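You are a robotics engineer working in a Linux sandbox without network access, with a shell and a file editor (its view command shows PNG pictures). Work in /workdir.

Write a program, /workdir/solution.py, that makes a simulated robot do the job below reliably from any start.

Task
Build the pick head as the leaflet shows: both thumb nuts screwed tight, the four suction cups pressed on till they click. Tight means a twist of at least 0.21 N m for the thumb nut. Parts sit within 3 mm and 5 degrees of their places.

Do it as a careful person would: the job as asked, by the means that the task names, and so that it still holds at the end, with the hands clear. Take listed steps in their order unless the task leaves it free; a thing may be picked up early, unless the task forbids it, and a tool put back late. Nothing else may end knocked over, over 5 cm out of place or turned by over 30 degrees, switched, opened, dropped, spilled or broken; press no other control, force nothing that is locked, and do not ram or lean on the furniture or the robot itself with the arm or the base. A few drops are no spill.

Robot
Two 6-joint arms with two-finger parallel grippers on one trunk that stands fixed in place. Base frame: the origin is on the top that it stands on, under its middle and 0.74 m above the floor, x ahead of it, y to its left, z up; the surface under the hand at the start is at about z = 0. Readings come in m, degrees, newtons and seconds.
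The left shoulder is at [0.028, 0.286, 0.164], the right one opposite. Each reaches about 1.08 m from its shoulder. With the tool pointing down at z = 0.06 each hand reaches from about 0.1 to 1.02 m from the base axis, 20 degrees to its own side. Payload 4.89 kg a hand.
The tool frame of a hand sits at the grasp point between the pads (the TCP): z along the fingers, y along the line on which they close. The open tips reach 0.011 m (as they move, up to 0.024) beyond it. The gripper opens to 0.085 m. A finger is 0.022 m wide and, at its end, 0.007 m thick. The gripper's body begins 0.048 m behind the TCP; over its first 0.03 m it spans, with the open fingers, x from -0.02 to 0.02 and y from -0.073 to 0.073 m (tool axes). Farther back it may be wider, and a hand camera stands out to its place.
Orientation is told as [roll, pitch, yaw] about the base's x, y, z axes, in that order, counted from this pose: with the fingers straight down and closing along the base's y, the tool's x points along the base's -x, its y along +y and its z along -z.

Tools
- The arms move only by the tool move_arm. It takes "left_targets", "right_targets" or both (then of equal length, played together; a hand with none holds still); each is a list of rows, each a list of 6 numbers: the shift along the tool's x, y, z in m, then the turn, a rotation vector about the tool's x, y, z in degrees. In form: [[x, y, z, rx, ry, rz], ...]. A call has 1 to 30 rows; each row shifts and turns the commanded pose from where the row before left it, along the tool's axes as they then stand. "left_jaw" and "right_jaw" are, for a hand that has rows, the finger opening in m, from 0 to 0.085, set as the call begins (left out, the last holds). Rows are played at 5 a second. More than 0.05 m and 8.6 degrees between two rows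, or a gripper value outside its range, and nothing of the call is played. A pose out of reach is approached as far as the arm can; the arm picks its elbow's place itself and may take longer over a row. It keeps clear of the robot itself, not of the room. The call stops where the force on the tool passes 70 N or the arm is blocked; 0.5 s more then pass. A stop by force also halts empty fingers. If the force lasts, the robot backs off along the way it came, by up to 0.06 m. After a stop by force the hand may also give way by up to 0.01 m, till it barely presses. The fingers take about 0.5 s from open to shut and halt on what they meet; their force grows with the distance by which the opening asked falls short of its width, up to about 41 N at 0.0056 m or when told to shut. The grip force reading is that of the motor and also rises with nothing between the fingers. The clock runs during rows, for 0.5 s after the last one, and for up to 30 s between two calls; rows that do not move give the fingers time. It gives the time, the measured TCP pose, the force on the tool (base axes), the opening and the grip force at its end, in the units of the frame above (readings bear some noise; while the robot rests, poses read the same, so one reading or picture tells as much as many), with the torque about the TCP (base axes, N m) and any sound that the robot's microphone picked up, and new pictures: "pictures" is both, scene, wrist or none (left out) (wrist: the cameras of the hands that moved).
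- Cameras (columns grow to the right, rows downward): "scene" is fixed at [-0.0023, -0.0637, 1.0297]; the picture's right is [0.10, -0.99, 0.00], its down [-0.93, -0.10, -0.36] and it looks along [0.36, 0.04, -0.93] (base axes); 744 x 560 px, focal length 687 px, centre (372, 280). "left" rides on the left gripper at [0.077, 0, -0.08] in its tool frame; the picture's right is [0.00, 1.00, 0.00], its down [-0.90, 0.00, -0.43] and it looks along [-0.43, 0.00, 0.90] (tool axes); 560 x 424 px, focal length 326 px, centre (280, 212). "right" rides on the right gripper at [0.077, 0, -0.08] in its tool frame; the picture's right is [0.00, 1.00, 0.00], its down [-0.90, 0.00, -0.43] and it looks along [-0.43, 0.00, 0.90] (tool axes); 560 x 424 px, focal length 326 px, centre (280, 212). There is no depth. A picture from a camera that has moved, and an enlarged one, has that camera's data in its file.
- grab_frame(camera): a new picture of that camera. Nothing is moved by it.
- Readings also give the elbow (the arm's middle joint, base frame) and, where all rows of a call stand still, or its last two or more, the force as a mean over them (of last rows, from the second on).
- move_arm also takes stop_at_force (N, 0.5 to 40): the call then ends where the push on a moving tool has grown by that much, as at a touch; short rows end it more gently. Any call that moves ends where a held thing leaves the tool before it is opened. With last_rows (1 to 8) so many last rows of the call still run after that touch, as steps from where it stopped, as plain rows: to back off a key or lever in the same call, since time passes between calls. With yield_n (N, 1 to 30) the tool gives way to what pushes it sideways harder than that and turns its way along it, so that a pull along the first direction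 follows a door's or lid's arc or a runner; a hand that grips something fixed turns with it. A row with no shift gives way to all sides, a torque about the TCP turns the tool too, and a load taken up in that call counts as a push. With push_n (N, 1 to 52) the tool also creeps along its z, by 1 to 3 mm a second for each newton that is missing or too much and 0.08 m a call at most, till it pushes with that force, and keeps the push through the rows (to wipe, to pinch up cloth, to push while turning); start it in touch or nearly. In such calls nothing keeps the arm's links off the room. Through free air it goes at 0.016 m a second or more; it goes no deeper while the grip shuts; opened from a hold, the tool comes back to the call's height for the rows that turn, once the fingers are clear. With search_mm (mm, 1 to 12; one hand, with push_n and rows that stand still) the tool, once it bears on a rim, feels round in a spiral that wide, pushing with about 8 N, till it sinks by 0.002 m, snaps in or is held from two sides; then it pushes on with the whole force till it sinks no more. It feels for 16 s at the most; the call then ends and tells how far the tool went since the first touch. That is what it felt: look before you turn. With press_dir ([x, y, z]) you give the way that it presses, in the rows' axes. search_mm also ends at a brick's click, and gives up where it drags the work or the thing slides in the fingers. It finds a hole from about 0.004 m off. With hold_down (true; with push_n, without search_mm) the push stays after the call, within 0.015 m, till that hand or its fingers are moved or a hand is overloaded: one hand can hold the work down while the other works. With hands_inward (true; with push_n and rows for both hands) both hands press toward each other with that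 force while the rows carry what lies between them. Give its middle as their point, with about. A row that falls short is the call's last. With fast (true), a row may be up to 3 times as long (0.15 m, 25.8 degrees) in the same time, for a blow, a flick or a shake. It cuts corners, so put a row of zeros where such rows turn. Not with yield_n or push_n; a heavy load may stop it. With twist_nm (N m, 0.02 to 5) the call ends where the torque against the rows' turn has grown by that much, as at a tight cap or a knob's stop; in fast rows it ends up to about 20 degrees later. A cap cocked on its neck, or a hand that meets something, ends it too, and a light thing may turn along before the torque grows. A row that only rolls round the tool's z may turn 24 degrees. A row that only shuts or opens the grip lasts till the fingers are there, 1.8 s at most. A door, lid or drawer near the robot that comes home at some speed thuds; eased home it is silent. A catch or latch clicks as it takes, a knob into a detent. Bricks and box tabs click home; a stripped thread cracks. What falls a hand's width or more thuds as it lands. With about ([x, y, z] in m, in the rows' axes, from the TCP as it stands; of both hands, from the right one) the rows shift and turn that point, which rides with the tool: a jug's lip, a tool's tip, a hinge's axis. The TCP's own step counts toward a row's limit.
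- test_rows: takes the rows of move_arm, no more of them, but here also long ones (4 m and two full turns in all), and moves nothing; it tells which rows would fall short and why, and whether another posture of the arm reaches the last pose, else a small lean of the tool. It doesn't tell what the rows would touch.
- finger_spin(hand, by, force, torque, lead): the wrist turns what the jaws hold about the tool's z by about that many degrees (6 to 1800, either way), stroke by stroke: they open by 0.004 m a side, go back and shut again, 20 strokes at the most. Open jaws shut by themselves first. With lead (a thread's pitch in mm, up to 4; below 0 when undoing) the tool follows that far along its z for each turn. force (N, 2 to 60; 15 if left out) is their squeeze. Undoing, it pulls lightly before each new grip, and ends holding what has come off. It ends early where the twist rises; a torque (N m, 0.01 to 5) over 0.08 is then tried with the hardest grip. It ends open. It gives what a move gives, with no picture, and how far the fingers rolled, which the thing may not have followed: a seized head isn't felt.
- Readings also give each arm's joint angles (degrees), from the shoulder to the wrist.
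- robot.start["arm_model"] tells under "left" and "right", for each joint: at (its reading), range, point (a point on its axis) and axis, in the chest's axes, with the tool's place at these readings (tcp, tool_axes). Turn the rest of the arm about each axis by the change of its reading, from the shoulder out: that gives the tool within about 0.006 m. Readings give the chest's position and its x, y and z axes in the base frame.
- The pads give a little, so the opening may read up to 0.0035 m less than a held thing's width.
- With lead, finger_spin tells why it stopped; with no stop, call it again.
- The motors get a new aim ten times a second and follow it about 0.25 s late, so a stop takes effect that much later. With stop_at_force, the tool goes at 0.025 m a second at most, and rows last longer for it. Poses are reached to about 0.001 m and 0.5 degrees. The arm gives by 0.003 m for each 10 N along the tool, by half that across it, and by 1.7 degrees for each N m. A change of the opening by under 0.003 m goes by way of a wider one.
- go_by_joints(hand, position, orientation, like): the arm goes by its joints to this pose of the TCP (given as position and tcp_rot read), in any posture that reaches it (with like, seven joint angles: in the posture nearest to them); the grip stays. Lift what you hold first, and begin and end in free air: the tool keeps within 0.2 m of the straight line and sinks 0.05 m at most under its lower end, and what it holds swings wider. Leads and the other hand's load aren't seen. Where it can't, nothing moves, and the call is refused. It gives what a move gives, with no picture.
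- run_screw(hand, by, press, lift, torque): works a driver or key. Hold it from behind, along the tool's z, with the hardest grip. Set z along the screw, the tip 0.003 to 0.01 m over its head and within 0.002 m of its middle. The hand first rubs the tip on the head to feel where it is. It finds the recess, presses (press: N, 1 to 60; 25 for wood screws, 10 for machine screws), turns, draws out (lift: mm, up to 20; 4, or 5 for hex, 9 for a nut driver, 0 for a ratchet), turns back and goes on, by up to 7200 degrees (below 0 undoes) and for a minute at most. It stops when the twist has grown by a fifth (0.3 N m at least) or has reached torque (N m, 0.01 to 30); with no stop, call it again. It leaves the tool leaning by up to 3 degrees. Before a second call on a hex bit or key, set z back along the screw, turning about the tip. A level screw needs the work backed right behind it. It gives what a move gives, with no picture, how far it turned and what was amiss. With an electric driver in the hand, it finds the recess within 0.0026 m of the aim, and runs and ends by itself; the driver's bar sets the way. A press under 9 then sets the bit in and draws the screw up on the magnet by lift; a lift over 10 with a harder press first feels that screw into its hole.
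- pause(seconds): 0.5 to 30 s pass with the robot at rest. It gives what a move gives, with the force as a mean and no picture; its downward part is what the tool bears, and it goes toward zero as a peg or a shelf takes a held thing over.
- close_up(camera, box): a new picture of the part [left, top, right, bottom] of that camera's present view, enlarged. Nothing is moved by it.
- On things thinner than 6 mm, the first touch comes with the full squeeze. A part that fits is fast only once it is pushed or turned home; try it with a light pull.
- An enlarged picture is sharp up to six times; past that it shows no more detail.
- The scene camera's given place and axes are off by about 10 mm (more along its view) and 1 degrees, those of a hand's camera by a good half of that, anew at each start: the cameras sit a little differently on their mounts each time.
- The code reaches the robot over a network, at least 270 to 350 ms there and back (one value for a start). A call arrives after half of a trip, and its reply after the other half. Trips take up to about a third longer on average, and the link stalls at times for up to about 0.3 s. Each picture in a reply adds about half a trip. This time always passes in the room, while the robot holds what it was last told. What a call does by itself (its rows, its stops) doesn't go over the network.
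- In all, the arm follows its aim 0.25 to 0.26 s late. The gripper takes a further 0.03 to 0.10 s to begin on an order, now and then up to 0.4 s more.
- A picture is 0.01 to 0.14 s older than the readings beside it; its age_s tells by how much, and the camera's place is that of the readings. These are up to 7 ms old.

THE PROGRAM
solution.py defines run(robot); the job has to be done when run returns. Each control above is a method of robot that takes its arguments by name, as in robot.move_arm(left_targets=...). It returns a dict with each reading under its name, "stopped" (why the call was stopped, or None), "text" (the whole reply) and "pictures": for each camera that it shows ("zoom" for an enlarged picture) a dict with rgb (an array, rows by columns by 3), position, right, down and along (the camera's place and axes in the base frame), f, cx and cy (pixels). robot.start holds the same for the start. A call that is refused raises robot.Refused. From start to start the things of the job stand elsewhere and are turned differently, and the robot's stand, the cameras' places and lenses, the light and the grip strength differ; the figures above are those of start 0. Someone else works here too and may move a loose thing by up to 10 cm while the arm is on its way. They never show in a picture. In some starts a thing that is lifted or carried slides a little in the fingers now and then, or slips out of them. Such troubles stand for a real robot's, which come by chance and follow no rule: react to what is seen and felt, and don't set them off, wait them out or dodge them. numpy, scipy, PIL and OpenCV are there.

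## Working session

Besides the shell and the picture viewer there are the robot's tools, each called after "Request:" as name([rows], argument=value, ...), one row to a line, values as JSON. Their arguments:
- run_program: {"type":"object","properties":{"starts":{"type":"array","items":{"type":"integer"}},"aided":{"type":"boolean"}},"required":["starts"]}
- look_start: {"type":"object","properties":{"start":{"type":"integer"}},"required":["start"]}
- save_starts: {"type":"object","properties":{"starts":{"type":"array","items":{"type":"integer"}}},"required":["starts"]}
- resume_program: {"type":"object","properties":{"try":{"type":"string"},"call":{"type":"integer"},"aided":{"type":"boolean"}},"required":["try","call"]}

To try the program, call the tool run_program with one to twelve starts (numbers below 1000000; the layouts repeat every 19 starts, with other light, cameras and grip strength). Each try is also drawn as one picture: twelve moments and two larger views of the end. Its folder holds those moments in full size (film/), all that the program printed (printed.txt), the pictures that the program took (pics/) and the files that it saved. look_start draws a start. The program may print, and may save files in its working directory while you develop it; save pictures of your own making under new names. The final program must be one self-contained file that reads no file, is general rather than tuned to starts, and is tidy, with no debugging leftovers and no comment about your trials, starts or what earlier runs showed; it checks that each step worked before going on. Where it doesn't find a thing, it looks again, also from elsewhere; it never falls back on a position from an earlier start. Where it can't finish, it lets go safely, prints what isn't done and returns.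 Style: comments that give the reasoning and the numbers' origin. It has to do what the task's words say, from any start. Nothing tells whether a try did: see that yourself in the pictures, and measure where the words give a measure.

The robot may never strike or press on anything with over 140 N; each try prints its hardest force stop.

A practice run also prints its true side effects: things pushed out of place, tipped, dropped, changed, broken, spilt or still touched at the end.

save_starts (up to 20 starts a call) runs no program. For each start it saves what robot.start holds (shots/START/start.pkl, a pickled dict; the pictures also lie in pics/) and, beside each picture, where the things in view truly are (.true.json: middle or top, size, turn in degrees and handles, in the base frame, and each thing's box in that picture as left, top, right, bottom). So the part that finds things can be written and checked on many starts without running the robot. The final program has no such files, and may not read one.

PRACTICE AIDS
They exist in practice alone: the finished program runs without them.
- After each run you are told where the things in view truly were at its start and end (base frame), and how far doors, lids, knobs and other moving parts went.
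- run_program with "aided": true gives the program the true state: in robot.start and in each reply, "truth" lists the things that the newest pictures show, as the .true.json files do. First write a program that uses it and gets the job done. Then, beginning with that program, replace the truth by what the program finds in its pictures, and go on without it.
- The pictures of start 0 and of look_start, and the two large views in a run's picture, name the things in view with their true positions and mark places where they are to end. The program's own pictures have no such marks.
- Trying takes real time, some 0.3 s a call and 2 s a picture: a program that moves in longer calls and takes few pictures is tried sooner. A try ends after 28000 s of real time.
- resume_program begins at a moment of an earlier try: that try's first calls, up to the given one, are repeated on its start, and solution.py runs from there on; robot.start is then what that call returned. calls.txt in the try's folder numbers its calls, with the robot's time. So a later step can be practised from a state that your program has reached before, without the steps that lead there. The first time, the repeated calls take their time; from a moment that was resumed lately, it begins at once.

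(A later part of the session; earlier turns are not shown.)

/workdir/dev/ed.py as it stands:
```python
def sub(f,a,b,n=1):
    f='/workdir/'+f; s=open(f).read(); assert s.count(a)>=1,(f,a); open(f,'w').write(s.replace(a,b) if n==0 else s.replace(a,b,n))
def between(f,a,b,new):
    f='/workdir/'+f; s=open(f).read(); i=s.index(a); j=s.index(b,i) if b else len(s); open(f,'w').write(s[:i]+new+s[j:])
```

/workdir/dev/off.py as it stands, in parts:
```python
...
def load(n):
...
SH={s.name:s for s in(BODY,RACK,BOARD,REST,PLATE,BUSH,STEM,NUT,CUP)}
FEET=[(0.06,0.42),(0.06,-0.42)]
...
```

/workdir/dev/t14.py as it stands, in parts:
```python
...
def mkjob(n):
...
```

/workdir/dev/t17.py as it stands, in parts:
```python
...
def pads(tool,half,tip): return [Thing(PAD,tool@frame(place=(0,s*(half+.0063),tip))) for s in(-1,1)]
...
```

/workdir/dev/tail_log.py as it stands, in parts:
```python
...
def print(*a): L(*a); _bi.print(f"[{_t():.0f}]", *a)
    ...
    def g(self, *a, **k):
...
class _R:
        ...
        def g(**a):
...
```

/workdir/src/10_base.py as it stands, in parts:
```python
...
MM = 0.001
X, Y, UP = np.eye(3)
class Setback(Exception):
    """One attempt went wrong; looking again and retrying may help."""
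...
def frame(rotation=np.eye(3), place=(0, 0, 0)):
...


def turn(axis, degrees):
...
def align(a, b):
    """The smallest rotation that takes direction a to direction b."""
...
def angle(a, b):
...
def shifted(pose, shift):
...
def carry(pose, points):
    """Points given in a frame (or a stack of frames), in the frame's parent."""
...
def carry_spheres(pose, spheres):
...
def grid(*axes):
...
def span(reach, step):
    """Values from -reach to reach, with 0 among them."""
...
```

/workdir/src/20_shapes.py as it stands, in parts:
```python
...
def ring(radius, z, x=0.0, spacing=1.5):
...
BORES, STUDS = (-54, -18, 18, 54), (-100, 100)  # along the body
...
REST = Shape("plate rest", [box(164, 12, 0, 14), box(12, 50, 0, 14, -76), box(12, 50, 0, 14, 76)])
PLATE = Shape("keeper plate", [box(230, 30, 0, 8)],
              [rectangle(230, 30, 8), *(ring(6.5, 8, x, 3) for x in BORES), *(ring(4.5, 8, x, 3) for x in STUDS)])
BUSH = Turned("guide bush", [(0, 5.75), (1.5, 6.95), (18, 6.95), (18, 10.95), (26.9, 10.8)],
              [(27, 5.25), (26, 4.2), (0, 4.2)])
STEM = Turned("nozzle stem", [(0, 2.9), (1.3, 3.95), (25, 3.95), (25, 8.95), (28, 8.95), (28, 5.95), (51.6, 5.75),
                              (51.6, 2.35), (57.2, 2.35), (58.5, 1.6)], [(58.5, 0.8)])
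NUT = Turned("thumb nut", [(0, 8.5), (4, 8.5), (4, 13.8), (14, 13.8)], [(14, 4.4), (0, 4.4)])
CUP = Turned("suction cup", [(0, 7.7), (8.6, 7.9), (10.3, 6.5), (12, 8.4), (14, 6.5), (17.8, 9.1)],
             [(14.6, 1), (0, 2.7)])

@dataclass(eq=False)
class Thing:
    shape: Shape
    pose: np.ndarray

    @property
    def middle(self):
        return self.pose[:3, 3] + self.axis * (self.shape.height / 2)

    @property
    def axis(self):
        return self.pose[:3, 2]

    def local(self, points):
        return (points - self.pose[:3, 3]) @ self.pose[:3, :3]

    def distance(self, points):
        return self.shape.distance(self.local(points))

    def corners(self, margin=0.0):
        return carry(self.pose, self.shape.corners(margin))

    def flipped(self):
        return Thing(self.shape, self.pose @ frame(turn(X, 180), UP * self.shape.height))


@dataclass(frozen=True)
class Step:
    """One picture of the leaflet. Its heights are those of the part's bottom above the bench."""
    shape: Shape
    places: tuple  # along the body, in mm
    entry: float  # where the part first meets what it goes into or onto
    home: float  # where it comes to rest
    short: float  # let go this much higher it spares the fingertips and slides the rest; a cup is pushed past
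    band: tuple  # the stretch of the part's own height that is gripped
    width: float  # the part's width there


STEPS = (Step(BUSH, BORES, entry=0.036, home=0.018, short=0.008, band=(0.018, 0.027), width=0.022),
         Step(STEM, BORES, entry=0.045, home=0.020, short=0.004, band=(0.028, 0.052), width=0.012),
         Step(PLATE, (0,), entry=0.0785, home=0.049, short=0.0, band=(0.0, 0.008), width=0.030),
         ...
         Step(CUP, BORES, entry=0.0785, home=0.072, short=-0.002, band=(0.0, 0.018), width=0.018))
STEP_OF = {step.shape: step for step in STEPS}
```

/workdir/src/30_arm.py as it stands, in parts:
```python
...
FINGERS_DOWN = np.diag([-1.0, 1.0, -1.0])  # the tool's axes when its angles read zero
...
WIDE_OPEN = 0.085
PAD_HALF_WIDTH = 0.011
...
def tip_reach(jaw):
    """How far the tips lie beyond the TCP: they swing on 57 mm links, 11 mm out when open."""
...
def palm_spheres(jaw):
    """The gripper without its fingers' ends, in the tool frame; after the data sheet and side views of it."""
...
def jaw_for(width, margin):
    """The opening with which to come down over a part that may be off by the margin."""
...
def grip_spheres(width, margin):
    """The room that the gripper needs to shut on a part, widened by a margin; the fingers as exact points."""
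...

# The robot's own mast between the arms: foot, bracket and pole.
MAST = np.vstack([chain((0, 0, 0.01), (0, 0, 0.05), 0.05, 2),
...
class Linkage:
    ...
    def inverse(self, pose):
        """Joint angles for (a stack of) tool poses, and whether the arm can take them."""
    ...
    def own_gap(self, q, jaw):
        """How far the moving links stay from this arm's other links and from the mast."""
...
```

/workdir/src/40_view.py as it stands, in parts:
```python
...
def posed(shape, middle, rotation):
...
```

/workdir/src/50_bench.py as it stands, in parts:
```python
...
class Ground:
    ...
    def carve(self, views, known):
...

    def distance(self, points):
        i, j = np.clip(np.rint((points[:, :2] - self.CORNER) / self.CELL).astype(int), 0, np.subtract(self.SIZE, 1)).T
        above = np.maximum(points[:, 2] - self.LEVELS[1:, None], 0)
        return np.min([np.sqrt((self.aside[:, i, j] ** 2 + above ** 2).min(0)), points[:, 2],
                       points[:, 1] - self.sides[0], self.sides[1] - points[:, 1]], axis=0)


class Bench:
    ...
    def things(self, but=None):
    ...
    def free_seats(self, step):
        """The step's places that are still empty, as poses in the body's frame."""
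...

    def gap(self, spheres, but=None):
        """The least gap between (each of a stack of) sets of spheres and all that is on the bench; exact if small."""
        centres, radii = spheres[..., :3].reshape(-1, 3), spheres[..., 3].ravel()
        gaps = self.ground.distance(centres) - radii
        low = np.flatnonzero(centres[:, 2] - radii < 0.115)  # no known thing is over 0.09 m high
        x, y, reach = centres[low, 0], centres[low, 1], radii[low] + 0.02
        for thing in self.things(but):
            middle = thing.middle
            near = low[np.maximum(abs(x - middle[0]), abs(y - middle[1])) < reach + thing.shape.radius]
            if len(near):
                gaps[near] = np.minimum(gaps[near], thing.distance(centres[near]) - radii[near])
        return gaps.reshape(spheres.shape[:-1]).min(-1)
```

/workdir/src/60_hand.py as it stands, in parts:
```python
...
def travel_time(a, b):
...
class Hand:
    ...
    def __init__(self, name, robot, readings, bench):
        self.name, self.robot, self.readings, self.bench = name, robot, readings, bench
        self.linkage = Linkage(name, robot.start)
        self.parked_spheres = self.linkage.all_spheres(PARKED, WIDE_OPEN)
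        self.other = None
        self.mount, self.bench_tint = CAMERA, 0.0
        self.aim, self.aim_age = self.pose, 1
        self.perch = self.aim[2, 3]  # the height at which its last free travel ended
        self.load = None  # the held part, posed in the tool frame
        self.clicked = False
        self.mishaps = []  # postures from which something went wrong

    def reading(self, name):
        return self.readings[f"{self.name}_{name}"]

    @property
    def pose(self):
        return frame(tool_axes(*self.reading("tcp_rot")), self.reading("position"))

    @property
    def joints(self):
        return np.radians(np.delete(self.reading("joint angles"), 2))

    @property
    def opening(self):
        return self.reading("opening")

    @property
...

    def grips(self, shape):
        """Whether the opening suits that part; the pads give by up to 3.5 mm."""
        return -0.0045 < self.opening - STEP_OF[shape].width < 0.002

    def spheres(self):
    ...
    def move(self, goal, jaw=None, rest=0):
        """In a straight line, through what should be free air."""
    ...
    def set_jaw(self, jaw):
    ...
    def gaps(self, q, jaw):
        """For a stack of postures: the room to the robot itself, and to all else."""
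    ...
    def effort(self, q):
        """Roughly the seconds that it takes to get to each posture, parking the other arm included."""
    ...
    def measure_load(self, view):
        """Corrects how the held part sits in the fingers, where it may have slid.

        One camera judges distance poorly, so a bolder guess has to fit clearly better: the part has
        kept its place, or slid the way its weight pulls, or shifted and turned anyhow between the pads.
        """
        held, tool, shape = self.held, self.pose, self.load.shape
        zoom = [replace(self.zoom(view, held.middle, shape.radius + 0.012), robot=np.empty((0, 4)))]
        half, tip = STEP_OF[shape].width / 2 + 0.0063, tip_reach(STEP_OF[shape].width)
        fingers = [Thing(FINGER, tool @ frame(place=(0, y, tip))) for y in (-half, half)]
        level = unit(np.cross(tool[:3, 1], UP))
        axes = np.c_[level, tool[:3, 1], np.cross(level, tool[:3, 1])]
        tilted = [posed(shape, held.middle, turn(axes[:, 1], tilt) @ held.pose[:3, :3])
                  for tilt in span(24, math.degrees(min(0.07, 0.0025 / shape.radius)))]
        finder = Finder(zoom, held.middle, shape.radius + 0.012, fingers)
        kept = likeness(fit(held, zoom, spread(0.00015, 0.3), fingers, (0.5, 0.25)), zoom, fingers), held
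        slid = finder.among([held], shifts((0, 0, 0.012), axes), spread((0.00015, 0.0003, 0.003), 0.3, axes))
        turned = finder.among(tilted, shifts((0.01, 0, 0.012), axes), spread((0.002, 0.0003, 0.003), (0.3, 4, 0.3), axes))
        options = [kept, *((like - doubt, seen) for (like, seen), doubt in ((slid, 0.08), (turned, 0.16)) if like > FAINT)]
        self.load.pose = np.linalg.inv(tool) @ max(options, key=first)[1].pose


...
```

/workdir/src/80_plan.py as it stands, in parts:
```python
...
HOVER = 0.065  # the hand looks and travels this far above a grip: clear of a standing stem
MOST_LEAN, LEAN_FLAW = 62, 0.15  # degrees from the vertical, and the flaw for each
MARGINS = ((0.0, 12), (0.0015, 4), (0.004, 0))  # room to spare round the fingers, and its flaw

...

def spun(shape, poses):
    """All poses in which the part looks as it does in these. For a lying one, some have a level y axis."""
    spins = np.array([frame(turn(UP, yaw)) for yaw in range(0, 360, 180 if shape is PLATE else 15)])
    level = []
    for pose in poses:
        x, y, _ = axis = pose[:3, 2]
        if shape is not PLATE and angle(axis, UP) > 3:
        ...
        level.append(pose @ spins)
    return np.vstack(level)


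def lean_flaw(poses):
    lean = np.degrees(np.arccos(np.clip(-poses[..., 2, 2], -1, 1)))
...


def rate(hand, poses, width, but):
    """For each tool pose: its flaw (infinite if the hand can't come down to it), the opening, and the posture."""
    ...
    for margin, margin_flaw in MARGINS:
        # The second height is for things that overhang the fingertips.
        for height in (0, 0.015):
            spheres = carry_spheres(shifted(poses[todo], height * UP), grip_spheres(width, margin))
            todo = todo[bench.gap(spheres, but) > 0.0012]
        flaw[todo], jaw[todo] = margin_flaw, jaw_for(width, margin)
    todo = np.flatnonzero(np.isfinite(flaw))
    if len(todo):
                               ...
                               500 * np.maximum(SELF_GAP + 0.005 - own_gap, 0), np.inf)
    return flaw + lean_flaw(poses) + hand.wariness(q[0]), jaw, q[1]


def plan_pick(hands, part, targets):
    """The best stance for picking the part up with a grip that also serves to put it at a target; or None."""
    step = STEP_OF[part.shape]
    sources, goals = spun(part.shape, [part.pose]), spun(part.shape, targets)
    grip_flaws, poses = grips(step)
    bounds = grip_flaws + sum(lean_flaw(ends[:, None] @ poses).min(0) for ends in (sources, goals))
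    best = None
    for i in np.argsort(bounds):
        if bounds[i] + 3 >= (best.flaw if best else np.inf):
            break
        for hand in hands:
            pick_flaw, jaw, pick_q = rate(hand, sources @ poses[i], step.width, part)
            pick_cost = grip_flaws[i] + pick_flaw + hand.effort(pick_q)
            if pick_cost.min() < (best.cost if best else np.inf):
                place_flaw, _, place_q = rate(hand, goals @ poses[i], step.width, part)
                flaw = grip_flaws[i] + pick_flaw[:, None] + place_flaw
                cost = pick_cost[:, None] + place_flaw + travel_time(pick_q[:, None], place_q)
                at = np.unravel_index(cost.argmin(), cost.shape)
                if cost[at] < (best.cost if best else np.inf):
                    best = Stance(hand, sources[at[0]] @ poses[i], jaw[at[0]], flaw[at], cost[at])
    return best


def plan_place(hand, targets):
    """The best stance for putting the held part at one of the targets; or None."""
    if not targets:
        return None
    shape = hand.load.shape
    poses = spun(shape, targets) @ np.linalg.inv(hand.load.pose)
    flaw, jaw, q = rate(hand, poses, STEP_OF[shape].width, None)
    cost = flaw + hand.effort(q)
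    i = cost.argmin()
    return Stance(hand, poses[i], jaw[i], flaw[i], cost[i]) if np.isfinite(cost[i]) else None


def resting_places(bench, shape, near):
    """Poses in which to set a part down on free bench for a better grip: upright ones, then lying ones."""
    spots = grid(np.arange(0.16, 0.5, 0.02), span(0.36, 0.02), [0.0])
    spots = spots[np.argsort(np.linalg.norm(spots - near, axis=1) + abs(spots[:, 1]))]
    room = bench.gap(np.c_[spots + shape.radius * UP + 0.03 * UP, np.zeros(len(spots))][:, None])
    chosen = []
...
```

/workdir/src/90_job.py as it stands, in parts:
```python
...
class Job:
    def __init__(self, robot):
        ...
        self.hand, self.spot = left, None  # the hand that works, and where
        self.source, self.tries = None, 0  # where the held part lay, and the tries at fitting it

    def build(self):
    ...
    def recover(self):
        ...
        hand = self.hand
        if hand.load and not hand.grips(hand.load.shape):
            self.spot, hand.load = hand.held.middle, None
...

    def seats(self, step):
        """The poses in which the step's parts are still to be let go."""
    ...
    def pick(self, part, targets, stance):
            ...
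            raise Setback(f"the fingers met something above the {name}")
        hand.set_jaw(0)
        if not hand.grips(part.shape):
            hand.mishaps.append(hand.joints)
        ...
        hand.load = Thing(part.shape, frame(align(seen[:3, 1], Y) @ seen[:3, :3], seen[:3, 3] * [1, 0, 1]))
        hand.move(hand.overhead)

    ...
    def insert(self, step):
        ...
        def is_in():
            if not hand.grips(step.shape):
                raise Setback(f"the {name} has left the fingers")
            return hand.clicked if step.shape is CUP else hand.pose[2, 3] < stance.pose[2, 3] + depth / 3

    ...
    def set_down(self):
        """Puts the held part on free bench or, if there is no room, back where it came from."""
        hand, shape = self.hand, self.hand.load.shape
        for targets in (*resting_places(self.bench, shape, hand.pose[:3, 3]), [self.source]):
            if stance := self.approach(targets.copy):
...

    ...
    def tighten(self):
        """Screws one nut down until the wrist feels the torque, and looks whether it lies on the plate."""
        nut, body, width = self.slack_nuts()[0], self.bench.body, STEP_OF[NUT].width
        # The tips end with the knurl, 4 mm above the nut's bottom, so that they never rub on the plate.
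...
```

```bash
cd /workdir/dev && python3 - <<'E'
from ed import *
f='src/20_shapes.py'
between(f,'''    band: tuple  # the stretch''','''STEP_OF =''','''    bands: tuple  # where it can be gripped, as (from, to, width) in mm; the first band serves to fit it


STEPS = (Step(BUSH, BORES, entry=0.036, home=0.018, short=0.008, bands=((18, 27, 22), (2, 18, 14))),
         Step(STEM, BORES, entry=0.045, home=0.020, short=0.004, bands=((28, 52, 12), (2, 25, 8))),
         Step(PLATE, (0,), entry=0.0785, home=0.049, short=0.0, bands=((0, 8, 30),)),
         Step(NUT, STUDS, entry=0.071, home=0.064, short=0.0, bands=((4, 14, 27.6),)),
         Step(CUP, BORES, entry=0.0785, home=0.072, short=-0.002, bands=((0, 18, 18),)))
''')
f='src/50_bench.py'
sub(f,'''    def distance(self, points):
        i, j = np.clip(np.rint((points[:, :2] - self.CORNER) / self.CELL).astype(int), 0, np.subtract(self.SIZE, 1)).T
        above = np.maximum(points[:, 2] - self.LEVELS[1:, None], 0)
        return np.min([np.sqrt((self.aside[:, i, j] ** 2 + above ** 2).min(0)), points[:, 2],
''','''    def aside_of(self, points):
        i, j = np.clip(np.rint((points[:, :2] - self.CORNER) / self.CELL).astype(int), 0, np.subtract(self.SIZE, 1)).T
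        return self.aside[:, i, j]

    def distance(self, points):
        above = np.maximum(points[:, 2] - self.LEVELS[1:, None], 0)
        return np.min([np.sqrt((self.aside_of(points) ** 2 + above ** 2).min(0)), points[:, 2],
''')
sub(f,'''    def gap(self, spheres''','''    def room(self, spots):
        """How far the nearest thing is from each of these spots on the bench."""
        return np.min([self.ground.aside_of(spots)[0], *(thing.distance(spots) for thing in self.things())], axis=0)

    def gap(self, spheres''')
f='src/60_hand.py'
sub(f,'''        self.load = None  # the held part, posed in the tool frame
''','''        self.load, self.width = None, 0.0  # the held part, posed in the tool frame, and its width between the pads
''')
sub(f,'''    def grips(self, shape):
        """Whether the opening suits that part; the pads give by up to 3.5 mm."""
        return -0.0045 < self.opening - STEP_OF[shape].width < 0.002
''','''    @property
    def has_grip(self):
        """Whether the opening suits the part's width; the pads give by up to 3.5 mm."""
        return -0.0045 < self.opening - self.width < 0.002
''')
sub(f,'''half, tip = STEP_OF[shape].width / 2 + 0.0063, tip_reach(STEP_OF[shape].width)''','''half, tip = self.width / 2 + 0.0063, tip_reach(self.width)''')
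f='src/80_plan.py'
between(f,'''@dataclass
class Stance''','''def spun(''','''@dataclass
class Grip:
    """A way to hold a part between the pads."""
    pose: np.ndarray  # the tool's, in the part's frame
    width: float
    flaw: float


@dataclass
class Stance:
    """A tool pose that a hand can come down to from above."""
    hand: Hand
    pose: np.ndarray
    jaw: float
    flaw: float
    cost: float  # the flaw and the effort
    grip: Grip = None

    @property
    def hover(self):
        return shifted(self.pose, HOVER * UP)


def grips_round(point, width, turns):
    """Grips on a point of a part. The tips reach past it by some depth, and the pads may be off to one side."""
    for rotation, depth, aside in itertools.product(turns, (10, 7, 4, 2), (0, -4, 4, -7, 7, -9, 9)):
        axes = rotation @ FINGERS_DOWN
        yield Grip(frame(axes, point - axes @ (aside * MM, 0, tip_reach(width) - depth * MM)), width,
                   abs(aside) + (10 - depth) / 2)


@functools.cache
def grips(shape):
    def on_pad(grip, points, margin):
        x, _, z = carry(np.linalg.inv(grip.pose), points).T
        return (abs(x) < PAD_HALF_WIDTH + margin) & (z < tip_reach(grip.width) + margin)

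    found = []
    for rank, (bottom, top, width) in enumerate(np.array(STEP_OF[shape].bands) * MM):
        band = np.linspace(bottom, top, 25)[:, None] * UP
        # Where the part is wider than the band, as at the stem's collar, the pads must keep off it.
        wider = np.reshape([(x * math.sqrt(radius ** 2 - width ** 2 / 4), 0, z) for *_, radius, low, high in shape.solids
                            if radius > width / 2 + MM for z in (low, high) for x in span(1, 0.25)], (-1, 3))
        found += [replace(grip, flaw=grip.flaw + 10 * rank + 15 * (1 - on_pad(grip, band, -MM).mean()))
                  for grip in grips_round(band.mean(0), width, [turn(Y, tilt) for tilt in range(-165, 181, 15)])
                  if not on_pad(grip, wider, 0.0015).any()]
    if shape is not PLATE:  # what has rolled against something can still be taken by its two ends
        found += [replace(grip, flaw=grip.flaw + 10)
                  for grip in grips_round(shape.height / 2 * UP, shape.height, [turn(X, 90), turn(X, -90)])]
    return found


''')
between(f,'''def plan_pick(''',None,'''def plan_pick(hands, part, targets):
    """The best stance for picking the part up with a grip that also serves to put it at a target; or None."""
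    sources, goals = spun(part.shape, [part.pose]), spun(part.shape, targets)
    poses = np.array([grip.pose for grip in grips(part.shape)])
    leans = sum(lean_flaw(ends[:, None] @ poses).min(0) for ends in (sources, goals))
    best = None
    for bound, grip in sorted(((lean + grip.flaw, grip) for lean, grip in zip(leans, grips(part.shape))), key=first):
        if bound + 3 >= (best.flaw if best else np.inf):
            break
        for hand in hands:
            pick_flaw, jaw, pick_q = rate(hand, sources @ grip.pose, grip.width, part)
            pick_cost = grip.flaw + pick_flaw + hand.effort(pick_q)
            if pick_cost.min() < (best.cost if best else np.inf):
                place_flaw, _, place_q = rate(hand, goals @ grip.pose, grip.width, part)
                flaw = grip.flaw + pick_flaw[:, None] + place_flaw
                cost = pick_cost[:, None] + place_flaw + travel_time(pick_q[:, None], place_q)
                at = np.unravel_index(cost.argmin(), cost.shape)
                if cost[at] < (best.cost if best else np.inf):
                    best = Stance(hand, sources[at[0]] @ grip.pose, jaw[at[0]], flaw[at], cost[at], grip)
    return best


def plan_place(hand, targets):
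    """The best stance for putting the held part at one of the targets; or None."""
    if not targets:
        return None
    poses = spun(hand.load.shape, targets) @ np.linalg.inv(hand.load.pose)
    flaw, jaw, q = rate(hand, poses, hand.width, None)
    cost = flaw + hand.effort(q)
    i = cost.argmin()
    return Stance(hand, poses[i], jaw[i], flaw[i], cost[i]) if np.isfinite(cost[i]) else None


def resting_places(bench, shape, near):
    """Poses in which to set a part down in the open for a better grip: upright, else lying, else on its head."""
    if shape is PLATE:
        return [[shifted(rest.pose, REST.height * UP)] for rest in bench.fixtures if rest.shape is REST]
    spots = grid(np.arange(0.16, 0.52, 0.02), span(0.4, 0.02), [0.0])
    room = bench.room(spots) - shape.radius
    cost = np.linalg.norm(spots - near, axis=1) + abs(spots[:, 1]) - 10 * np.minimum(room, 0.06)
    chosen = []
    for i in np.argsort(cost):
        if room[i] > 0.015 and all(math.dist(spots[i], other) > 0.09 for other in chosen):
            chosen.append(spots[i])
    upright = [frame(place=spot) for spot in chosen[:4]]
    lying = [posed(shape, spot + shape.girth * UP, turn(UP, yaw) @ turn(Y, 90)).pose
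             for spot in chosen[:2] for yaw in range(0, 360, 45)]
    on_head = [Thing(shape, pose).flipped().pose for pose in upright]
    return [poses for poses in ([lying] if shape is STEM else [upright, lying, on_head]) if poses]
''')
f='src/90_job.py'
sub(f,'''        self.source, self.tries = None, 0  # where the held part lay, and the tries at fitting it
''','''        self.tries = 0  # at fitting the part that it holds
''')
sub(f,'not hand.grips(hand.load.shape)','not hand.has_grip')
between(f,'''        hand.set_jaw(0)
        if not hand.grips''','''        hand.move(hand.overhead)''','''        hand.width = stance.grip.width
        hand.set_jaw(0)
        if not hand.has_grip:
            hand.mishaps.append(hand.joints)
            raise Setback(f"the fingers didn't get the {name}")
        bench.loose.remove(part)
        # The tool stands a little off its aim, but the pads centre the part and square it to themselves.
        off = np.linalg.inv(hand.pose) @ stance.pose
        off = frame(align(off[:3, 1], Y) @ off[:3, :3], off[:3, 3] * [1, 0, 1])
        hand.load = Thing(part.shape, off @ np.linalg.inv(stance.grip.pose))
''')
sub(f,'not hand.grips(step.shape)','not hand.has_grip')
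sub(f,'''hand.pose[2, 3] < stance.pose[2, 3] + depth / 3''','''hand.pose[2, 3] - stance.pose[2, 3] < max(depth / 3, depth - 0.011)''')
sub(f,'''        """Puts the held part on free bench or, if there is no room, back where it came from."""
''','')
sub(f,'(*resting_places(self.bench, shape, hand.pose[:3, 3]), [self.source])','resting_places(self.bench, shape, hand.pose[:3, 3])')
sub(f,'STEP_OF[NUT].width','2 * NUT.girth')
E
cat > mc.py <<'E'
from t14 import *
rng=np.random.default_rng(int(sys.argv[1])); N=int(sys.argv[2])
ATT={BUSH:[0,180,77.5,77.5],STEM:[97.7,78.1],NUT:[0,180,90],CUP:[0,180,86,86]}
def rest(shape,xy,yaw,tilt,floor=0):
    t=posed(shape,np.r_[xy,0],turn(UP,yaw)@turn(Y,tilt)); pts=surf(t); t.pose[2,3]+=floor-pts[:,2].min(); return t
def surf(t):
    P=t.shape.profile; z=np.r_[P[:,0],np.linspace(0,P[-1,0],12)]; r=np.r_[P[:,1],np.interp(z[len(P):],*P.T)]
    return carry(t.pose,np.vstack([ring(a,b,spacing=2*math.pi*a/16)[:,0] for a,b in zip(r,z)]))
def free(B,t):
    p=surf(t); p=p[p[:,2]>.002]; g=B.ground
    return g.aside_of(p)[0].min()>0 and all(o.distance(p).min()>0 for o in B.things() if math.dist(o.middle,t.middle)<o.shape.radius+.04) and np.hypot(p[:,0],p[:,1]).min()>.055 and all(np.hypot(*(p[:,:2]-f).T).min()>.08 for f in FEET)
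res=[]; pics=[]
for n in map(int,sys.argv[3:]):
    J,d=mkjob(n); B=J.bench
    ALL=[Thing(SH[a],b) for a,b in pickle.load(open(f'/workdir/dev/loose{n}.pkl','rb'))]; B.loose=ALL
    B.ground.carve(d['V'],B.things()); order=[p for st in STEPS for p in ALL if p.shape is st.shape]
    k=0
    while k<N:
        i=rng.integers(len(order)); p=order[i]
        if p.shape is PLATE or p.pose[2,3]>.005: continue
        B.loose=order[i+1:]; B.fitted=[]
        for q in order[:i]: B.fitted.append(Thing(q.shape,B.free_seats(STEP_OF[q.shape])[0]))
        st=STEP_OF[p.shape]; tilt=rng.choice(ATT[p.shape]); yaw=rng.uniform(0,360); xy=p.middle[:2].copy()
        if not free(B,rest(p.shape,xy,yaw,tilt)): continue
        dr=(turn(UP,yaw+90+rng.normal(0,30))@X)[:2]; hit=False
        for s in range(int(rng.uniform(20,150)/2)):
            if free(B,rest(p.shape,xy+dr*.002,yaw,tilt)): xy+=dr*.002
            else: hit=True; break
        if hit and rng.random()<.6:
            for s in range(60):
                y2=yaw+rng.normal(0,5); x2=xy+dr*.001+rng.normal(0,.0005,2)
                if free(B,rest(p.shape,x2,y2,tilt)): xy,yaw=x2,y2
        if not hit and rng.random()<.7: continue
        k+=1; t=rest(p.shape,xy,yaw,tilt); t0=time.time(); chain_=[]; cur=t; ok=False
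        for hop in range(4):
            B.loose=order[i+1:]+[cur]; s=None
            for j,T in enumerate([J.seats(st),*resting_places(B,p.shape,cur.middle)]):
                if s:=plan_pick(J.hands,cur,T): break
            if not s: chain_.append('NONE'); break
            chain_.append(f"{j}:w{s.grip.width*1000:.0f}f{s.flaw:.0f}")
            if j==0: ok=True; break
            B.loose=order[i+1:]; h=s.hand; h.load=Thing(p.shape,np.linalg.inv(s.grip.pose)); h.width=s.grip.width
            pl=plan_place(h,T); new=Thing(p.shape,pl.pose@h.load.pose) if pl else None; h.load=None
            if not pl: chain_.append('NOPLACE'); break
            a=angle(new.axis,UP); cur=rest(p.shape,new.middle[:2],math.degrees(math.atan2(new.axis[1],new.axis[0])),min(ATT[p.shape],key=lambda x:abs(x-a)))
        B.loose=order[i+1:]; near=min(B.things(),key=lambda o:o.distance(surf(t)).min()); dd=near.distance(surf(t)).min()
        print(n,p.shape.name[-4:],tilt,(xy*1000).round(),'hit '+(near.shape.name[-5:] if dd<.003 else 'ground') if hit else 'open',*chain_,f'{time.time()-t0:.1f}s','' if ok else '<<<<<<',flush=True); res.append(ok)
print(np.mean(res),len(res))
E
(OMP_NUM_THREADS=1 timeout 560 python3 mc.py 1 8 0 1 2 3 > /tmp/mc1.txt 2>&1 & OMP_NUM_THREADS=1 timeout 560 python3 mc.py 2 8 7 10 11 17 > /tmp/mc2.txt 2>&1; wait); cat /tmp/mc1.txt /tmp/mc2.txt
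```

```text
0 bush 180.0 [271. 327.] hit ground NONE 8.2s <<<<<<
0 stem 78.1 [439. 108.] open 0:w12f26 2.2s 
0  cup 180 [ 327. -170.] hit body 3:w18f16 3:w18f4 3:w18f4 3:w18f4 31.9s <<<<<<
0 stem 97.7 [66. 41.] hit ground 0:w12f52 1.3s 
0 bush 77.5 [577. 163.] open 2:w22f8 0:w22f23 5.7s 
0 bush 180.0 [164.  -4.] open 3:w22f10 3:w22f10 3:w22f10 3:w22f10 22.9s <<<<<<
0  nut 0 [ 422. -269.] hit n cup 0:w28f2 0.4s 
0  nut 90 [ 209. -279.] open 0:w28f35 5.6s 
1  cup 86 [ 495. -172.] hit ground 2:w18f32 0:w18f33 12.7s 
1 stem 97.7 [480. 126.] hit ground NONE 6.5s <<<<<<
1  cup 0 [388.  41.] hit  rest 0:w18f9 0.8s 
1 bush 77.5 [496. 440.] open 0:w22f23 1.2s 
1 bush 77.5 [480. 243.] hit ground NONE 12.7s <<<<<<
1 stem 78.1 [151. 388.] hit ground NONE 8.8s <<<<<<
1  cup 86 [346.  51.] open 0:w18f29 4.9s 
1 stem 78.1 [240. 163.] hit  rack NONE 7.6s <<<<<<
2  nut 180 [ 127. -355.] hit ground 2:w28f55 0:w28f17 4.7s 
2  cup 0 [508.  83.] hit ground 0:w18f23 2.4s 
2 bush 77.5 [504.  68.] hit ground NONE 15.0s <<<<<<
2  cup 86 [ 233. -190.] hit body 2:w18f27 0:w18f29 15.9s 
2  cup 0 [473. -95.] open 0:w18f5 0.5s 
2 bush 77.5 [440.  99.] hit  stem 2:w27f37 0:w22f23 18.6s 
2 bush 0.0 [391.  48.] open 0:w22f0 0.2s 
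2  nut 0 [  93. -332.] hit ground 0:w28f33 7.1s 
3  cup 86 [ 185. -127.] open 0:w18f35 3.5s 
3 stem 78.1 [235. 121.] hit body 0:w12f22 0.4s 
3 stem 78.1 [231. 160.] hit  rack 1:w8f23 1:w12f17 1:w12f13 1:w12f16 9.1s <<<<<<
3 bush 77.5 [395. 339.] hit ground 0:w22f23 1.7s 
3 bush 77.5 [231. 314.] hit  rack 0:w22f54 2.8s 
3 bush 180.0 [357. 335.] hit ground 3:w22f11 3:w22f10 3:w22f10 3:w22f10 28.0s <<<<<<
3 bush 77.5 [282. 425.] hit ground NONE 11.1s <<<<<<
3 bush 77.5 [145.  -5.] open 1:w22f42 0:w22f0 7.6s 
0.65625 32
7 stem 78.1 [351. 282.] hit  rack NONE 5.1s <<<<<<
7 bush 180.0 [236. 271.] hit  rack 3:w22f20 3:w22f10 3:w22f10 3:w22f10 29.6s <<<<<<
7 stem 97.7 [448. 293.] open 0:w12f53 1.5s 
7  cup 86 [ 244. -382.] hit board 2:w18f28 0:w18f40 14.9s 
7 bush 180.0 [236. 129.] hit  rack 3:w22f18 3:w22f10 3:w22f10 3:w22f10 29.8s <<<<<<
7  cup 86 [ 277. -445.] open 2:w18f13 2:w18f4 0:w18f29 16.1s 
7  nut 0 [ 358. -305.] hit board 0:w28f6 0.6s 
7 bush 77.5 [242. 371.] hit ground 0:w22f23 1.7s 
10  cup 180 [372.  -4.] open 3:w18f4 3:w18f4 3:w18f4 3:w18f4 30.6s <<<<<<
10  cup 86 [373. 102.] hit ground 2:w18f18 0:w18f55 10.4s 
10 bush 77.5 [389. 162.] hit  bush 0:w22f41 4.6s 
10  cup 0 [414.  30.] hit  rest 0:w18f16 2.0s 
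10 stem 97.7 [232. -17.] hit body 1:w58f34 1:w12f15 1:w12f15 1:w12f13 14.9s <<<<<<
10  cup 0 [ 332. -333.] hit board 0:w18f16 1.2s 
10 stem 78.1 [503. 244.] open 0:w12f39 1.4s 
10  cup 86 [ 264. -336.] hit board 0:w18f41 5.3s 
11 bush 180.0 [250. 428.] hit ground NONE 8.0s <<<<<<
11  cup 0 [ 496. -204.] hit ground 0:w18f16 0.9s 
11 bush 77.5 [208.  80.] open 0:w22f23 2.8s 
11  nut 180 [113. 147.] open 2:w28f48 0:w28f31 7.3s 
11 bush 180.0 [487. 111.] hit ground 3:w14f30 3:w22f10 3:w22f10 3:w22f10 28.6s <<<<<<
11 bush 77.5 [255. 182.] hit  rack NONE 12.3s <<<<<<
11 bush 0.0 [234. 285.] open 0:w22f4 0.4s 
11  nut 0 [69.  0.] hit ground 0:w28f40 11.1s 
17 bush 77.5 [501. 303.] hit ground 0:w22f41 2.7s 
17  cup 180 [350. -85.] open 3:w18f4 3:w18f4 3:w18f4 3:w18f4 30.2s <<<<<<
17 stem 78.1 [365. 246.] hit  rack 1:w8f23 1:w12f13 1:w12f13 1:w12f13 8.6s <<<<<<
17  cup 180 [ 238. -217.] hit board 3:w18f18 3:w18f7 3:w18f4 3:w18f4 27.9s <<<<<<
17  cup 0 [187. 113.] open 0:w18f5 0.8s 
17 stem 78.1 [133. 217.] hit  stem 0:w12f26 1.0s 
17  cup 86 [ 234. -158.] hit board 0:w18f60 2.2s 
17  cup 0 [230. -40.] hit body 0:w18f16 2.1s 
0.65625 32
```

```bash
cd /workdir/dev && cat > t22.py <<'E'
from t14 import *
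exec(open('mc.py').read().split('res=[]')[0].split('\n',2)[2])
def why(hand,poses,width,but):
    bench,linkage=hand.bench,hand.linkage
    ok=np.isfinite(lean_flaw(poses)); poses=poses[ok]; out=[f'lean {ok.sum()}']
    if not len(poses): return out
    q,able=linkage.inverse(np.array([poses,shifted(poses,HOVER*UP)])); able=able.all(0)
    g=np.minimum(*[bench.gap(carry_spheres(shifted(poses,h*UP),grip_spheres(width,0.)),but) for h in(0,.015)])>.0012
    og,hg=hand.gaps(q[1],WIDE_OPEN); og=np.minimum(og,linkage.own_gap(q[0],width)); ag=bench.gap(np.concatenate(linkage.spheres(q[0])[1:],-2))
    f=lambda m:''.join('#' if x else '.' for x in m)
    return out+['\n   able ',f(able),'\n   grip ',f(g),'\n   own  ',f(og>.005),'\n   hover',f(hg>0),'\n   arm  ',f(ag>.008)]
if __name__=='__main__':
    J,d=mkjob(0); B=J.bench; ALL=[Thing(SH[a],b) for a,b in pickle.load(open(f'/workdir/dev/loose0.pkl','rb'))]; B.loose=ALL; B.ground.carve(d['V'],B.things())
    B.loose=[p for p in ALL if p.shape is CUP]
    t=rest(CUP,[.42,.12],0,180); B.loose.append(t); T=resting_places(B,CUP,t.middle)[1]
    G=[g for g in grips(CUP) if abs(angle(g.pose[:3,2],UP)-45)<1 and g.pose[0,2]>0]; print(len(G),T[0][:3,3])
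    g=min(G,key=lambda g:abs(g.flaw-11)); print(g)
    for h in J.hands:
        print('pick',*why(h,spun(CUP,[t.pose])@g.pose,g.width,t)); print('place',*why(h,spun(CUP,T[:8])@g.pose,g.width,t))
E
OMP_NUM_THREADS=1 python3 t22.py; sed -n 1,5p mc.py | cut -c1-80; python3 -c "
import pickle;d=pickle.load(open('/workdir/shots/0/start.pkl','rb'));print(d['arm_model']['right']['range'])"
```

```text
28 [0.4711 0.18   0.0091]
Grip(pose=array([[ 0.7071,  0.    ,  0.7071, -0.0054],
       [ 0.    ,  1.    ,  0.    ,  0.    ],
       [-0.7071,  0.    ,  0.7071, -0.0063],
       [ 0.    ,  0.    ,  0.    ,  1.    ]]), width=np.float64(0.018000000000000002), flaw=np.float64(11.2))
pick lean 24 
   able  ######################## 
   grip  ........................ 
   own   ######################## 
   hover ...##############....### 
   arm   ....#########.........##
place lean 56 
   able  ###########################.############################ 
   grip  ........................................................ 
   own   ######################################################## 
   hover .###.#.#########..###.......###....#.#..##........#..... 
   arm   ..##...####.###...###.......###.........#...............
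pick lean 24 
   able  #########.############## 
   grip  ........................ 
   own   ######################## 
   hover ...##############..##... 
   arm   ....#############..#....
place lean 56 
   able  #############################...#.#........#.#...####.## 
   grip  ........................................................ 
   own   ######################################################## 
   hover ###.############..###...............###...#...###.###... 
   arm   ##...##.##....#.....#...............###........##.###...
from t14 import *
rng=np.random.default_rng(int(sys.argv[1])); N=int(sys.argv[2])
ATT={BUSH:[0,180,77.5,77.5],STEM:[97.7,78.1],NUT:[0,180,90],CUP:[0,180,86,86]}
def rest(shape,xy,yaw,tilt,floor=0):
    t=posed(shape,np.r_[xy,0],turn(UP,yaw)@turn(Y,tilt)); pts=surf(t); t.pose[2,
[[-170.0, 170.0], [-95.0, 112.0], [0.0, 0.0], [2.0, 164.0], [-66.0, 273.0], [-170.0, 170.0], [-175.0, 175.0]]
```

```bash
cd /workdir/dev && python3 - <<'E'
from ed import *
f='src/30_arm.py'
between(f,'''@functools.cache
def grip_spheres''','''# The robot's own mast''','''@functools.cache
def grip_spheres(width, jaw):
    """The room that the gripper needs to shut on a part from that opening; the fingers as exact points."""
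    tip, wide = tip_reach(width), PAD_HALF_WIDTH
    pads = grid(np.linspace(-wide, wide, 7), np.outer([-1, 1], [width / 2 + 0.002, jaw / 2 + 0.007]).flat,
                tip - np.array([0, 4, 9, 15, 22, 30, 38]) * MM)
    backs = grid(np.linspace(-wide + 0.002, wide - 0.002, 5), [-jaw / 2 - 0.0135, jaw / 2 + 0.0135],
                 tip - np.array([7, 12, 18, 26, 34, 42]) * MM)
    points = np.vstack([pads, backs])
    return np.vstack([palm_spheres(jaw), np.c_[points, np.zeros(len(points))]])


''')
f='src/80_plan.py'
sub(f,'''        for height in (0, 0.015):
            spheres = carry_spheres(shifted(poses[todo], height * UP), grip_spheres(width, margin))
            todo = todo[bench.gap(spheres, but) > 0.0012]
''','''        for height in (0, 0.015):
            spheres = carry_spheres(poses[todo], grip_spheres(width, jaw_for(width, margin)))
            todo = todo[bench.gap(spheres + [0, 0, height + margin, margin], but) > 0.0012]
''')
sub(f,'''        # The second height is for things that overhang the fingertips.
''','''        # The margin widens each sphere but not downward. The second height is for what overhangs the tips.
''')
sub(f,'(10, 7, 4, 2), (0,','(10, 7, 4, 2, 0), (0,')
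sub(f,'''                  if not on_pad(grip, wider, 0.0015).any()]''','''                  if on_pad(grip, band, -MM).mean() * (top - bottom) > 0.003 and not on_pad(grip, wider, 0.0015).any()]''')
sub(f,'''        found += [replace(grip, flaw=grip.flaw + 10)
                  for grip in grips_round(shape.height / 2 * UP, shape.height, [turn(X, 90), turn(X, -90)])]''','''        found += [replace(grip, flaw=grip.flaw + 10)
                  for grip in grips_round(shape.height / 2 * UP, shape.height, [turn(X, 90), turn(X, -90)])
                  if on_pad(grip, [(0, 0, 0)], -0.0015).all()]''')
sub(f,'spot + shape.girth * UP, turn','spot + (shape.girth + 0.002) * UP, turn')
sub('dev/t22.py','grip_spheres(width,0.)','grip_spheres(width,width+.004)')
E
cat > t23.py <<'E'
from t22 import *
n=int(sys.argv[1]); J,d=mkjob(n); B=J.bench; ALL=[Thing(SH[a],b) for a,b in pickle.load(open(f'/workdir/dev/loose{n}.pkl','rb'))]; B.loose=ALL; B.ground.carve(d['V'],B.things())
print({s.name:len(grips(s)) for s in STEP_OF})
B.loose=[p for p in ALL if p.shape in(CUP,NUT,PLATE)]
for k in range(4):
    B.fitted=[Thing(BUSH,frame(place=(x*MM,0,.018))) for x in BORES]+[Thing(STEM,frame(place=(x*MM,0,.020))) for i,x in enumerate(BORES) if i!=k]
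    for lean in (15,30,45,60):
      for sg in (1,-1):
        G=[g for g in grips(STEM) if abs(angle(-g.pose[:3,2],UP)-lean)<1 and g.pose[0,2]*sg>0 and g.width>.011]; g=min(G,key=lambda g:g.flaw)
        P=spun(STEM,J.seats(STEPS[1]))@g.pose
        print(k,lean,sg,*[''.join('#' if np.isfinite(x) else '.' for x in rate(h,P,g.width,None)[0]) for h in J.hands])
        if k==int(sys.argv[2]) and lean==45:
            for h in J.hands: print(*why(h,P,g.width,None))
E
OMP_NUM_THREADS=1 python3 t23.py 3 3
```

```text
{'guide bush': 975, 'nozzle stem': 649, 'keeper plate': 662, 'thumb nut': 818, 'suction cup': 834}
0 15 1 ###.#################### #########.##############
0 15 -1 ###.#################### #########.##############
0 30 1 ###.#################### #########.##########...#
0 30 -1 ###.#################### ########...#############
0 45 1 ##..########.######.#### ########..##.###########
0 45 -1 ###.###.################ #########.##############
0 60 1 ##......#.......#...#### #####..............##...
0 60 -1 ....#.....######....#... .......##...#####.......
1 15 1 ###.#################### #########.##############
1 15 -1 ###.#################### #########.##############
1 30 1 ###.#################### #########.##############
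1 30 -1 ###.#################### #########.##############
1 45 1 ###.#################### #########.##############
1 45 -1 ###.#################### #########.##############
1 60 1 ........#.......##...... ...................##...
1 60 -1 ....##..............#... .......##...............
2 15 1 ###.#################### #########.##############
2 15 -1 ###.#################### #########.##############
2 30 1 ###.#################### #########.##############
2 30 -1 ###.#################### #########.##############
2 45 1 ###.#################### #########.##############
2 45 -1 ###.#################### #########.##############
2 60 1 ........#.......##...... ....................#...
2 60 -1 ....##..............#... ........#...............
3 15 1 ###.#################### #########.##############
3 15 -1 ###.#################### ########################
3 30 1 ###.#################### #########.##############
3 30 -1 ######################## ########################
3 45 1 .##..#########.######### .########..######.######
lean 24 
   able  ###..#########.######### 
   grip  .####################### 
   own   ##############.######### 
   hover ######################## 
   arm   ########################
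lean 24 
   able  #########..############# 
   grip  .####################### 
   own   #################.###### 
   hover ######################## 
   arm   ########################
3 45 -1 ##.##################### #####.##################
lean 24 
   able  ##.##################### 
   grip  ######################## 
   own   ##.##################### 
   hover ######################## 
   arm   ########################
lean 24 
   able  ######################## 
   grip  ######################## 
   own   #####.################## 
   hover ######################## 
   arm   ########################
3 60 1 ........##......###..... ....#.........###...#...
3 60 -1 #...###.........#...##.# ###.....#.......#....###
```

```bash
cd /workdir/dev && python3 - <<'E'
from ed import *
f='src/80_plan.py'
between(f,'''def lean_flaw(''','''def rate(''','''def lean_flaw(poses, width):
    """Infinite where the tool leans too far, or would dig a corner of its pads into the bench."""
    lean = np.degrees(np.arccos(np.clip(-poses[:, 2, 2], -1, 1)))
    corner = poses[:, 2, 3] + tip_reach(width) * poses[:, 2, 2] - PAD_HALF_WIDTH * abs(poses[:, 2, 0])
    return np.where((lean < MOST_LEAN) & (corner > CLEAR), LEAN_FLAW * lean, np.inf)


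''')
sub(f,'np.isfinite(lean_flaw(poses))','np.isfinite(lean_flaw(poses, width))')
sub(f,'but) > 0.0012]','but) > CLEAR]')
sub(f,'flaw + lean_flaw(poses) +','flaw + lean_flaw(poses, width) +')
sub(f,'''MARGINS = (''','''CLEAR = 0.0012  # the least gap at the fingers: the errors of seeing and of moving together
MARGINS = (''')
between(f,'''    poses = np.array([grip.pose for grip''','''        if bound + 3''','''    bounds = [(grip.flaw + sum(lean_flaw(ends @ grip.pose, grip.width).min() for ends in (sources, goals)), grip)
              for grip in grips(part.shape)]
    best = None
    for bound, grip in sorted(bounds, key=first):
''')
sub('dev/t22.py','lean_flaw(poses)','lean_flaw(poses,width)')
E
(OMP_NUM_THREADS=1 timeout 560 python3 mc.py 1 8 0 1 2 3 > /tmp/mc1.txt 2>&1 & OMP_NUM_THREADS=1 timeout 560 python3 mc.py 2 8 7 10 11 17 > /tmp/mc2.txt 2>&1; wait); cat /tmp/mc1.txt /tmp/mc2.txt | grep -v -E "^[0-9]+ +[a-z]+ [0-9.]+ \[[^]]*\] (open|hit +[a-z ]+) 0:[^ ]* [0-9.]*s $"
```

```text
0 bush 180.0 [271. 327.] hit ground 2:w14f46 0:w22f15 2.3s 
0  cup 180 [ 327. -170.] hit body 2:w18f39 0:w18f27 3.1s 
0 bush 77.5 [577. 163.] open 2:w22f7 0:w22f15 4.9s 
0 bush 180.0 [164.  -4.] open 2:w22f32 0:w22f22 1.9s 
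1  cup 86 [ 495. -172.] hit ground 2:w18f32 0:w18f23 5.9s 
1 stem 97.7 [480. 126.] hit ground NONE 4.3s <<<<<<
1 bush 77.5 [480. 243.] hit ground NONE 11.4s <<<<<<
1 stem 78.1 [151. 388.] hit ground NONE 6.6s <<<<<<
1 stem 78.1 [240. 163.] hit  rack NONE 6.0s <<<<<<
2  nut 180 [ 127. -355.] hit ground 2:w28f39 0:w28f15 2.1s 
2  cup 86 [ 233. -190.] hit body 2:w18f27 0:w18f23 8.7s 
2 bush 77.5 [440.  99.] hit  stem 2:w27f25 0:w22f19 12.7s 
3 stem 78.1 [231. 160.] hit  rack 1:w8f23 1:w12f14 1:w12f12 1:w12f16 8.9s <<<<<<
3 bush 180.0 [357. 335.] hit ground 2:w22f32 2:w22f3 0:w22f22 6.9s 
3 bush 77.5 [282. 425.] hit ground NONE 10.2s <<<<<<
3 bush 77.5 [145.  -5.] open 1:w22f37 0:w22f0 10.4s 
0.8125 32
7 stem 78.1 [351. 282.] hit  rack NONE 5.2s <<<<<<
7 bush 180.0 [236. 271.] hit  rack 2:w14f49 2:w22f9 0:w22f15 9.5s 
7 stem 97.7 [448. 293.] open 1:w12f12 0:w12f34 1.6s 
7  cup 86 [ 244. -382.] hit board 2:w18f23 0:w18f35 8.5s 
7 bush 180.0 [236. 129.] hit  rack 2:w14f41 0:w22f15 1.5s 
7  cup 86 [ 277. -445.] open 2:w18f13 2:w18f4 0:w18f23 6.8s 
10  cup 180 [372.  -4.] open 2:w18f36 0:w18f27 2.5s 
10  cup 86 [373. 102.] hit ground 2:w18f26 2:w18f4 0:w18f23 8.4s 
10 stem 97.7 [232. -17.] hit body 1:w58f28 1:w12f15 1:w12f15 1:w12f12 10.1s <<<<<<
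11 bush 180.0 [250. 428.] hit ground 2:w14f59 0:w22f42 4.8s 
11  nut 180 [113. 147.] open 2:w28f31 2:w28f0 0:w28f15 5.4s 
11 bush 180.0 [487. 111.] hit ground 2:w14f60 0:w22f25 3.1s 
11 bush 77.5 [255. 182.] hit  rack NONE 13.1s <<<<<<
17  cup 180 [350. -85.] open 2:w18f27 0:w18f23 1.3s 
17 stem 78.1 [365. 246.] hit  rack 1:w8f23 1:w12f12 1:w12f12 1:w12f12 7.0s <<<<<<
17  cup 180 [ 238. -217.] hit board 2:w18f37 0:w18f27 2.0s 
17  cup 86 [ 234. -158.] hit board 2:w18f27 0:w18f23 6.5s 
0.875 32
```

```bash
cd /workdir/dev && python3 - <<'E'
from ed import *
f='src/80_plan.py'
between(f,'''    if shape is not PLATE:  # what has''','''    return found''','''    if shape is not PLATE:  # what has rolled against something can still be taken by its ends, if a little askew
        turns = [turn(X, side + nod) @ turn(UP, yaw) for side, nod, yaw in grid((-90, 90), span(10, 10), span(10, 10))]
        found += [replace(grip, flaw=grip.flaw + 10 + 20 * np.hypot(*grip.pose[:2, 1]))
                  for grip in grips_round(shape.height / 2 * UP, shape.height, turns)
                  if on_pad(grip, [0 * UP, shape.height * UP], -0.5 * MM).all()]
''')
E
cat > t24.py <<'E'
from t22 import *
n=int(sys.argv[1]); J,d=mkjob(n); B=J.bench; ALL=[Thing(SH[a],b) for a,b in pickle.load(open(f'/workdir/dev/loose{n}.pkl','rb'))]; B.loose=ALL; B.ground.carve(d['V'],B.things())
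print({s.name:len(grips(s)) for s in STEP_OF})
B.loose=[p for p in ALL if p.shape in(CUP,NUT,PLATE)]
B.fitted=[Thing(BUSH,frame(place=(x*MM,0,.018))) for x in BORES]+[Thing(STEM,frame(place=(x*MM,0,.020))) for i,x in enumerate(BORES) if i!=1]
T=resting_places(B,STEM,np.array([.23,.16,0]))[0]; print(T[0][:3,3],T[8][:3,3]); xy=Thing(STEM,T[0]).middle[:2]
for tilt in (97.7,78.1):
  for yaw in range(0,360,45):
    t=rest(STEM,xy,yaw,tilt); s=plan_pick(J.hands,t,J.seats(STEPS[1])); print(tilt,yaw,s and (s.hand.name,round(s.flaw),round(angle(-s.pose[:3,2],UP)),round(s.grip.flaw),s.jaw))
  t=rest(STEM,xy,0,tilt); src=spun(STEM,[t.pose]); goals=spun(STEM,J.seats(STEPS[1]))
  for g in grips(STEM):
    a,b=lean_flaw(src@g.pose,g.width).min(),lean_flaw(goals@g.pose,g.width).min()
    if np.isfinite(a+b) and g.width>.011: print('   ',round(a/.15),round(b/.15),round(g.flaw),np.sign(g.pose[0,2]),end=';')
  print()
E
OMP_NUM_THREADS=1 python3 t24.py 3
```

```text
{'guide bush': 1259, 'nozzle stem': 801, 'keeper plate': 662, 'thumb nut': 1266, 'suction cup': 1118}
[0.1308 0.1    0.0109] [0.1308 0.2    0.0109]
97.7 0 None
97.7 45 None
97.7 90 None
97.7 135 None
97.7 180 None
97.7 225 None
97.7 270 ('left', 43, 53, 20, np.float64(0.024))
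97.7 315 None
    47 60 15 1.0;    59 45 17 1.0;    53 45 22 1.0;    53 45 20 1.0;    59 45 17 -1.0;    53 45 22 -1.0;    53 45 20 -1.0;    47 60 15 -1.0;
78.1 0 ('right', 27, 18, 11, np.float64(0.024))
78.1 45 ('right', 22, 33, 11, np.float64(0.024))
78.1 90 ('right', 22, 33, 11, np.float64(0.024))
78.1 135 ('right', 30, 33, 11, np.float64(0.024))
78.1 180 ('left', 27, 18, 11, np.float64(0.024))
78.1 225 ('left', 38, 23, 15, np.float64(0.024))
78.1 270 ('left', 23, 33, 11, np.float64(0.024))
78.1 315 ('left', 22, 33, 11, np.float64(0.024))
    45 60 12 1.0;    45 60 16 1.0;    33 60 9 1.0;    33 60 14 1.0;    45 60 17 1.0;    18 60 11 1.0;    18 60 15 1.0;    18 60 19 1.0;    18 60 15 1.0;    18 60 18 1.0;    18 60 20 1.0;    18 60 15 1.0;    18 60 18 1.0;    18 60 21 1.0;    18 60 23 1.0;    61 45 12 1.0;    61 45 16 1.0;    51 45 13 1.0;    61 45 17 1.0;    42 45 12 1.0;    51 45 15 1.0;    51 45 19 1.0;    33 45 11 1.0;    33 45 17 1.0;    33 45 15 1.0;    33 45 22 1.0;    42 45 18 1.0;    42 45 20 1.0;    33 45 13 1.0;    33 45 20 1.0;    33 45 17 1.0;    33 45 20 1.0;    35 45 22 1.0;    49 30 8 1.0;    48 30 12 1.0;    58 30 12 1.0;    48 30 19 1.0;    48 30 23 1.0;    48 30 11 1.0;    48 30 15 1.0;    58 30 15 1.0;    48 30 21 1.0;    58 30 18 1.0;    48 30 26 1.0;    48 30 13 1.0;    48 30 17 1.0;    53 30 17 1.0;    48 30 24 1.0;    58 30 20 1.0;    58 30 22 1.0;    49 30 8 -1.0;    58 30 12 -1.0;    48 30 12 -1.0;    48 30 19 -1.0;    48 30 23 -1.0;    48 30 11 -1.0;    58 30 15 -1.0;    48 30 15 -1.0;    58 30 18 -1.0;    48 30 21 -1.0;    48 30 26 -1.0;    48 30 13 -1.0;    53 30 17 -1.0;    48 30 17 -1.0;    58 30 20 -1.0;    48 30 24 -1.0;    58 30 22 -1.0;    61 45 12 -1.0;    61 45 16 -1.0;    51 45 13 -1.0;    61 45 17 -1.0;    42 45 12 -1.0;    51 45 15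 -1.0;    51 45 19 -1.0;    33 45 11 -1.0;    33 45 15 -1.0;    33 45 17 -1.0;    42 45 18 -1.0;    33 45 22 -1.0;    42 45 20 -1.0;    33 45 13 -1.0;    33 45 17 -1.0;    33 45 20 -1.0;    33 45 20 -1.0;    35 45 22 -1.0;    45 60 12 -1.0;    45 60 16 -1.0;    33 60 9 -1.0;    33 60 14 -1.0;    45 60 17 -1.0;    18 60 11 -1.0;    18 60 15 -1.0;    18 60 19 -1.0;    18 60 15 -1.0;    18 60 18 -1.0;    18 60 20 -1.0;    18 60 15 -1.0;    18 60 18 -1.0;    18 60 21 -1.0;    18 60 23 -1.0;
```

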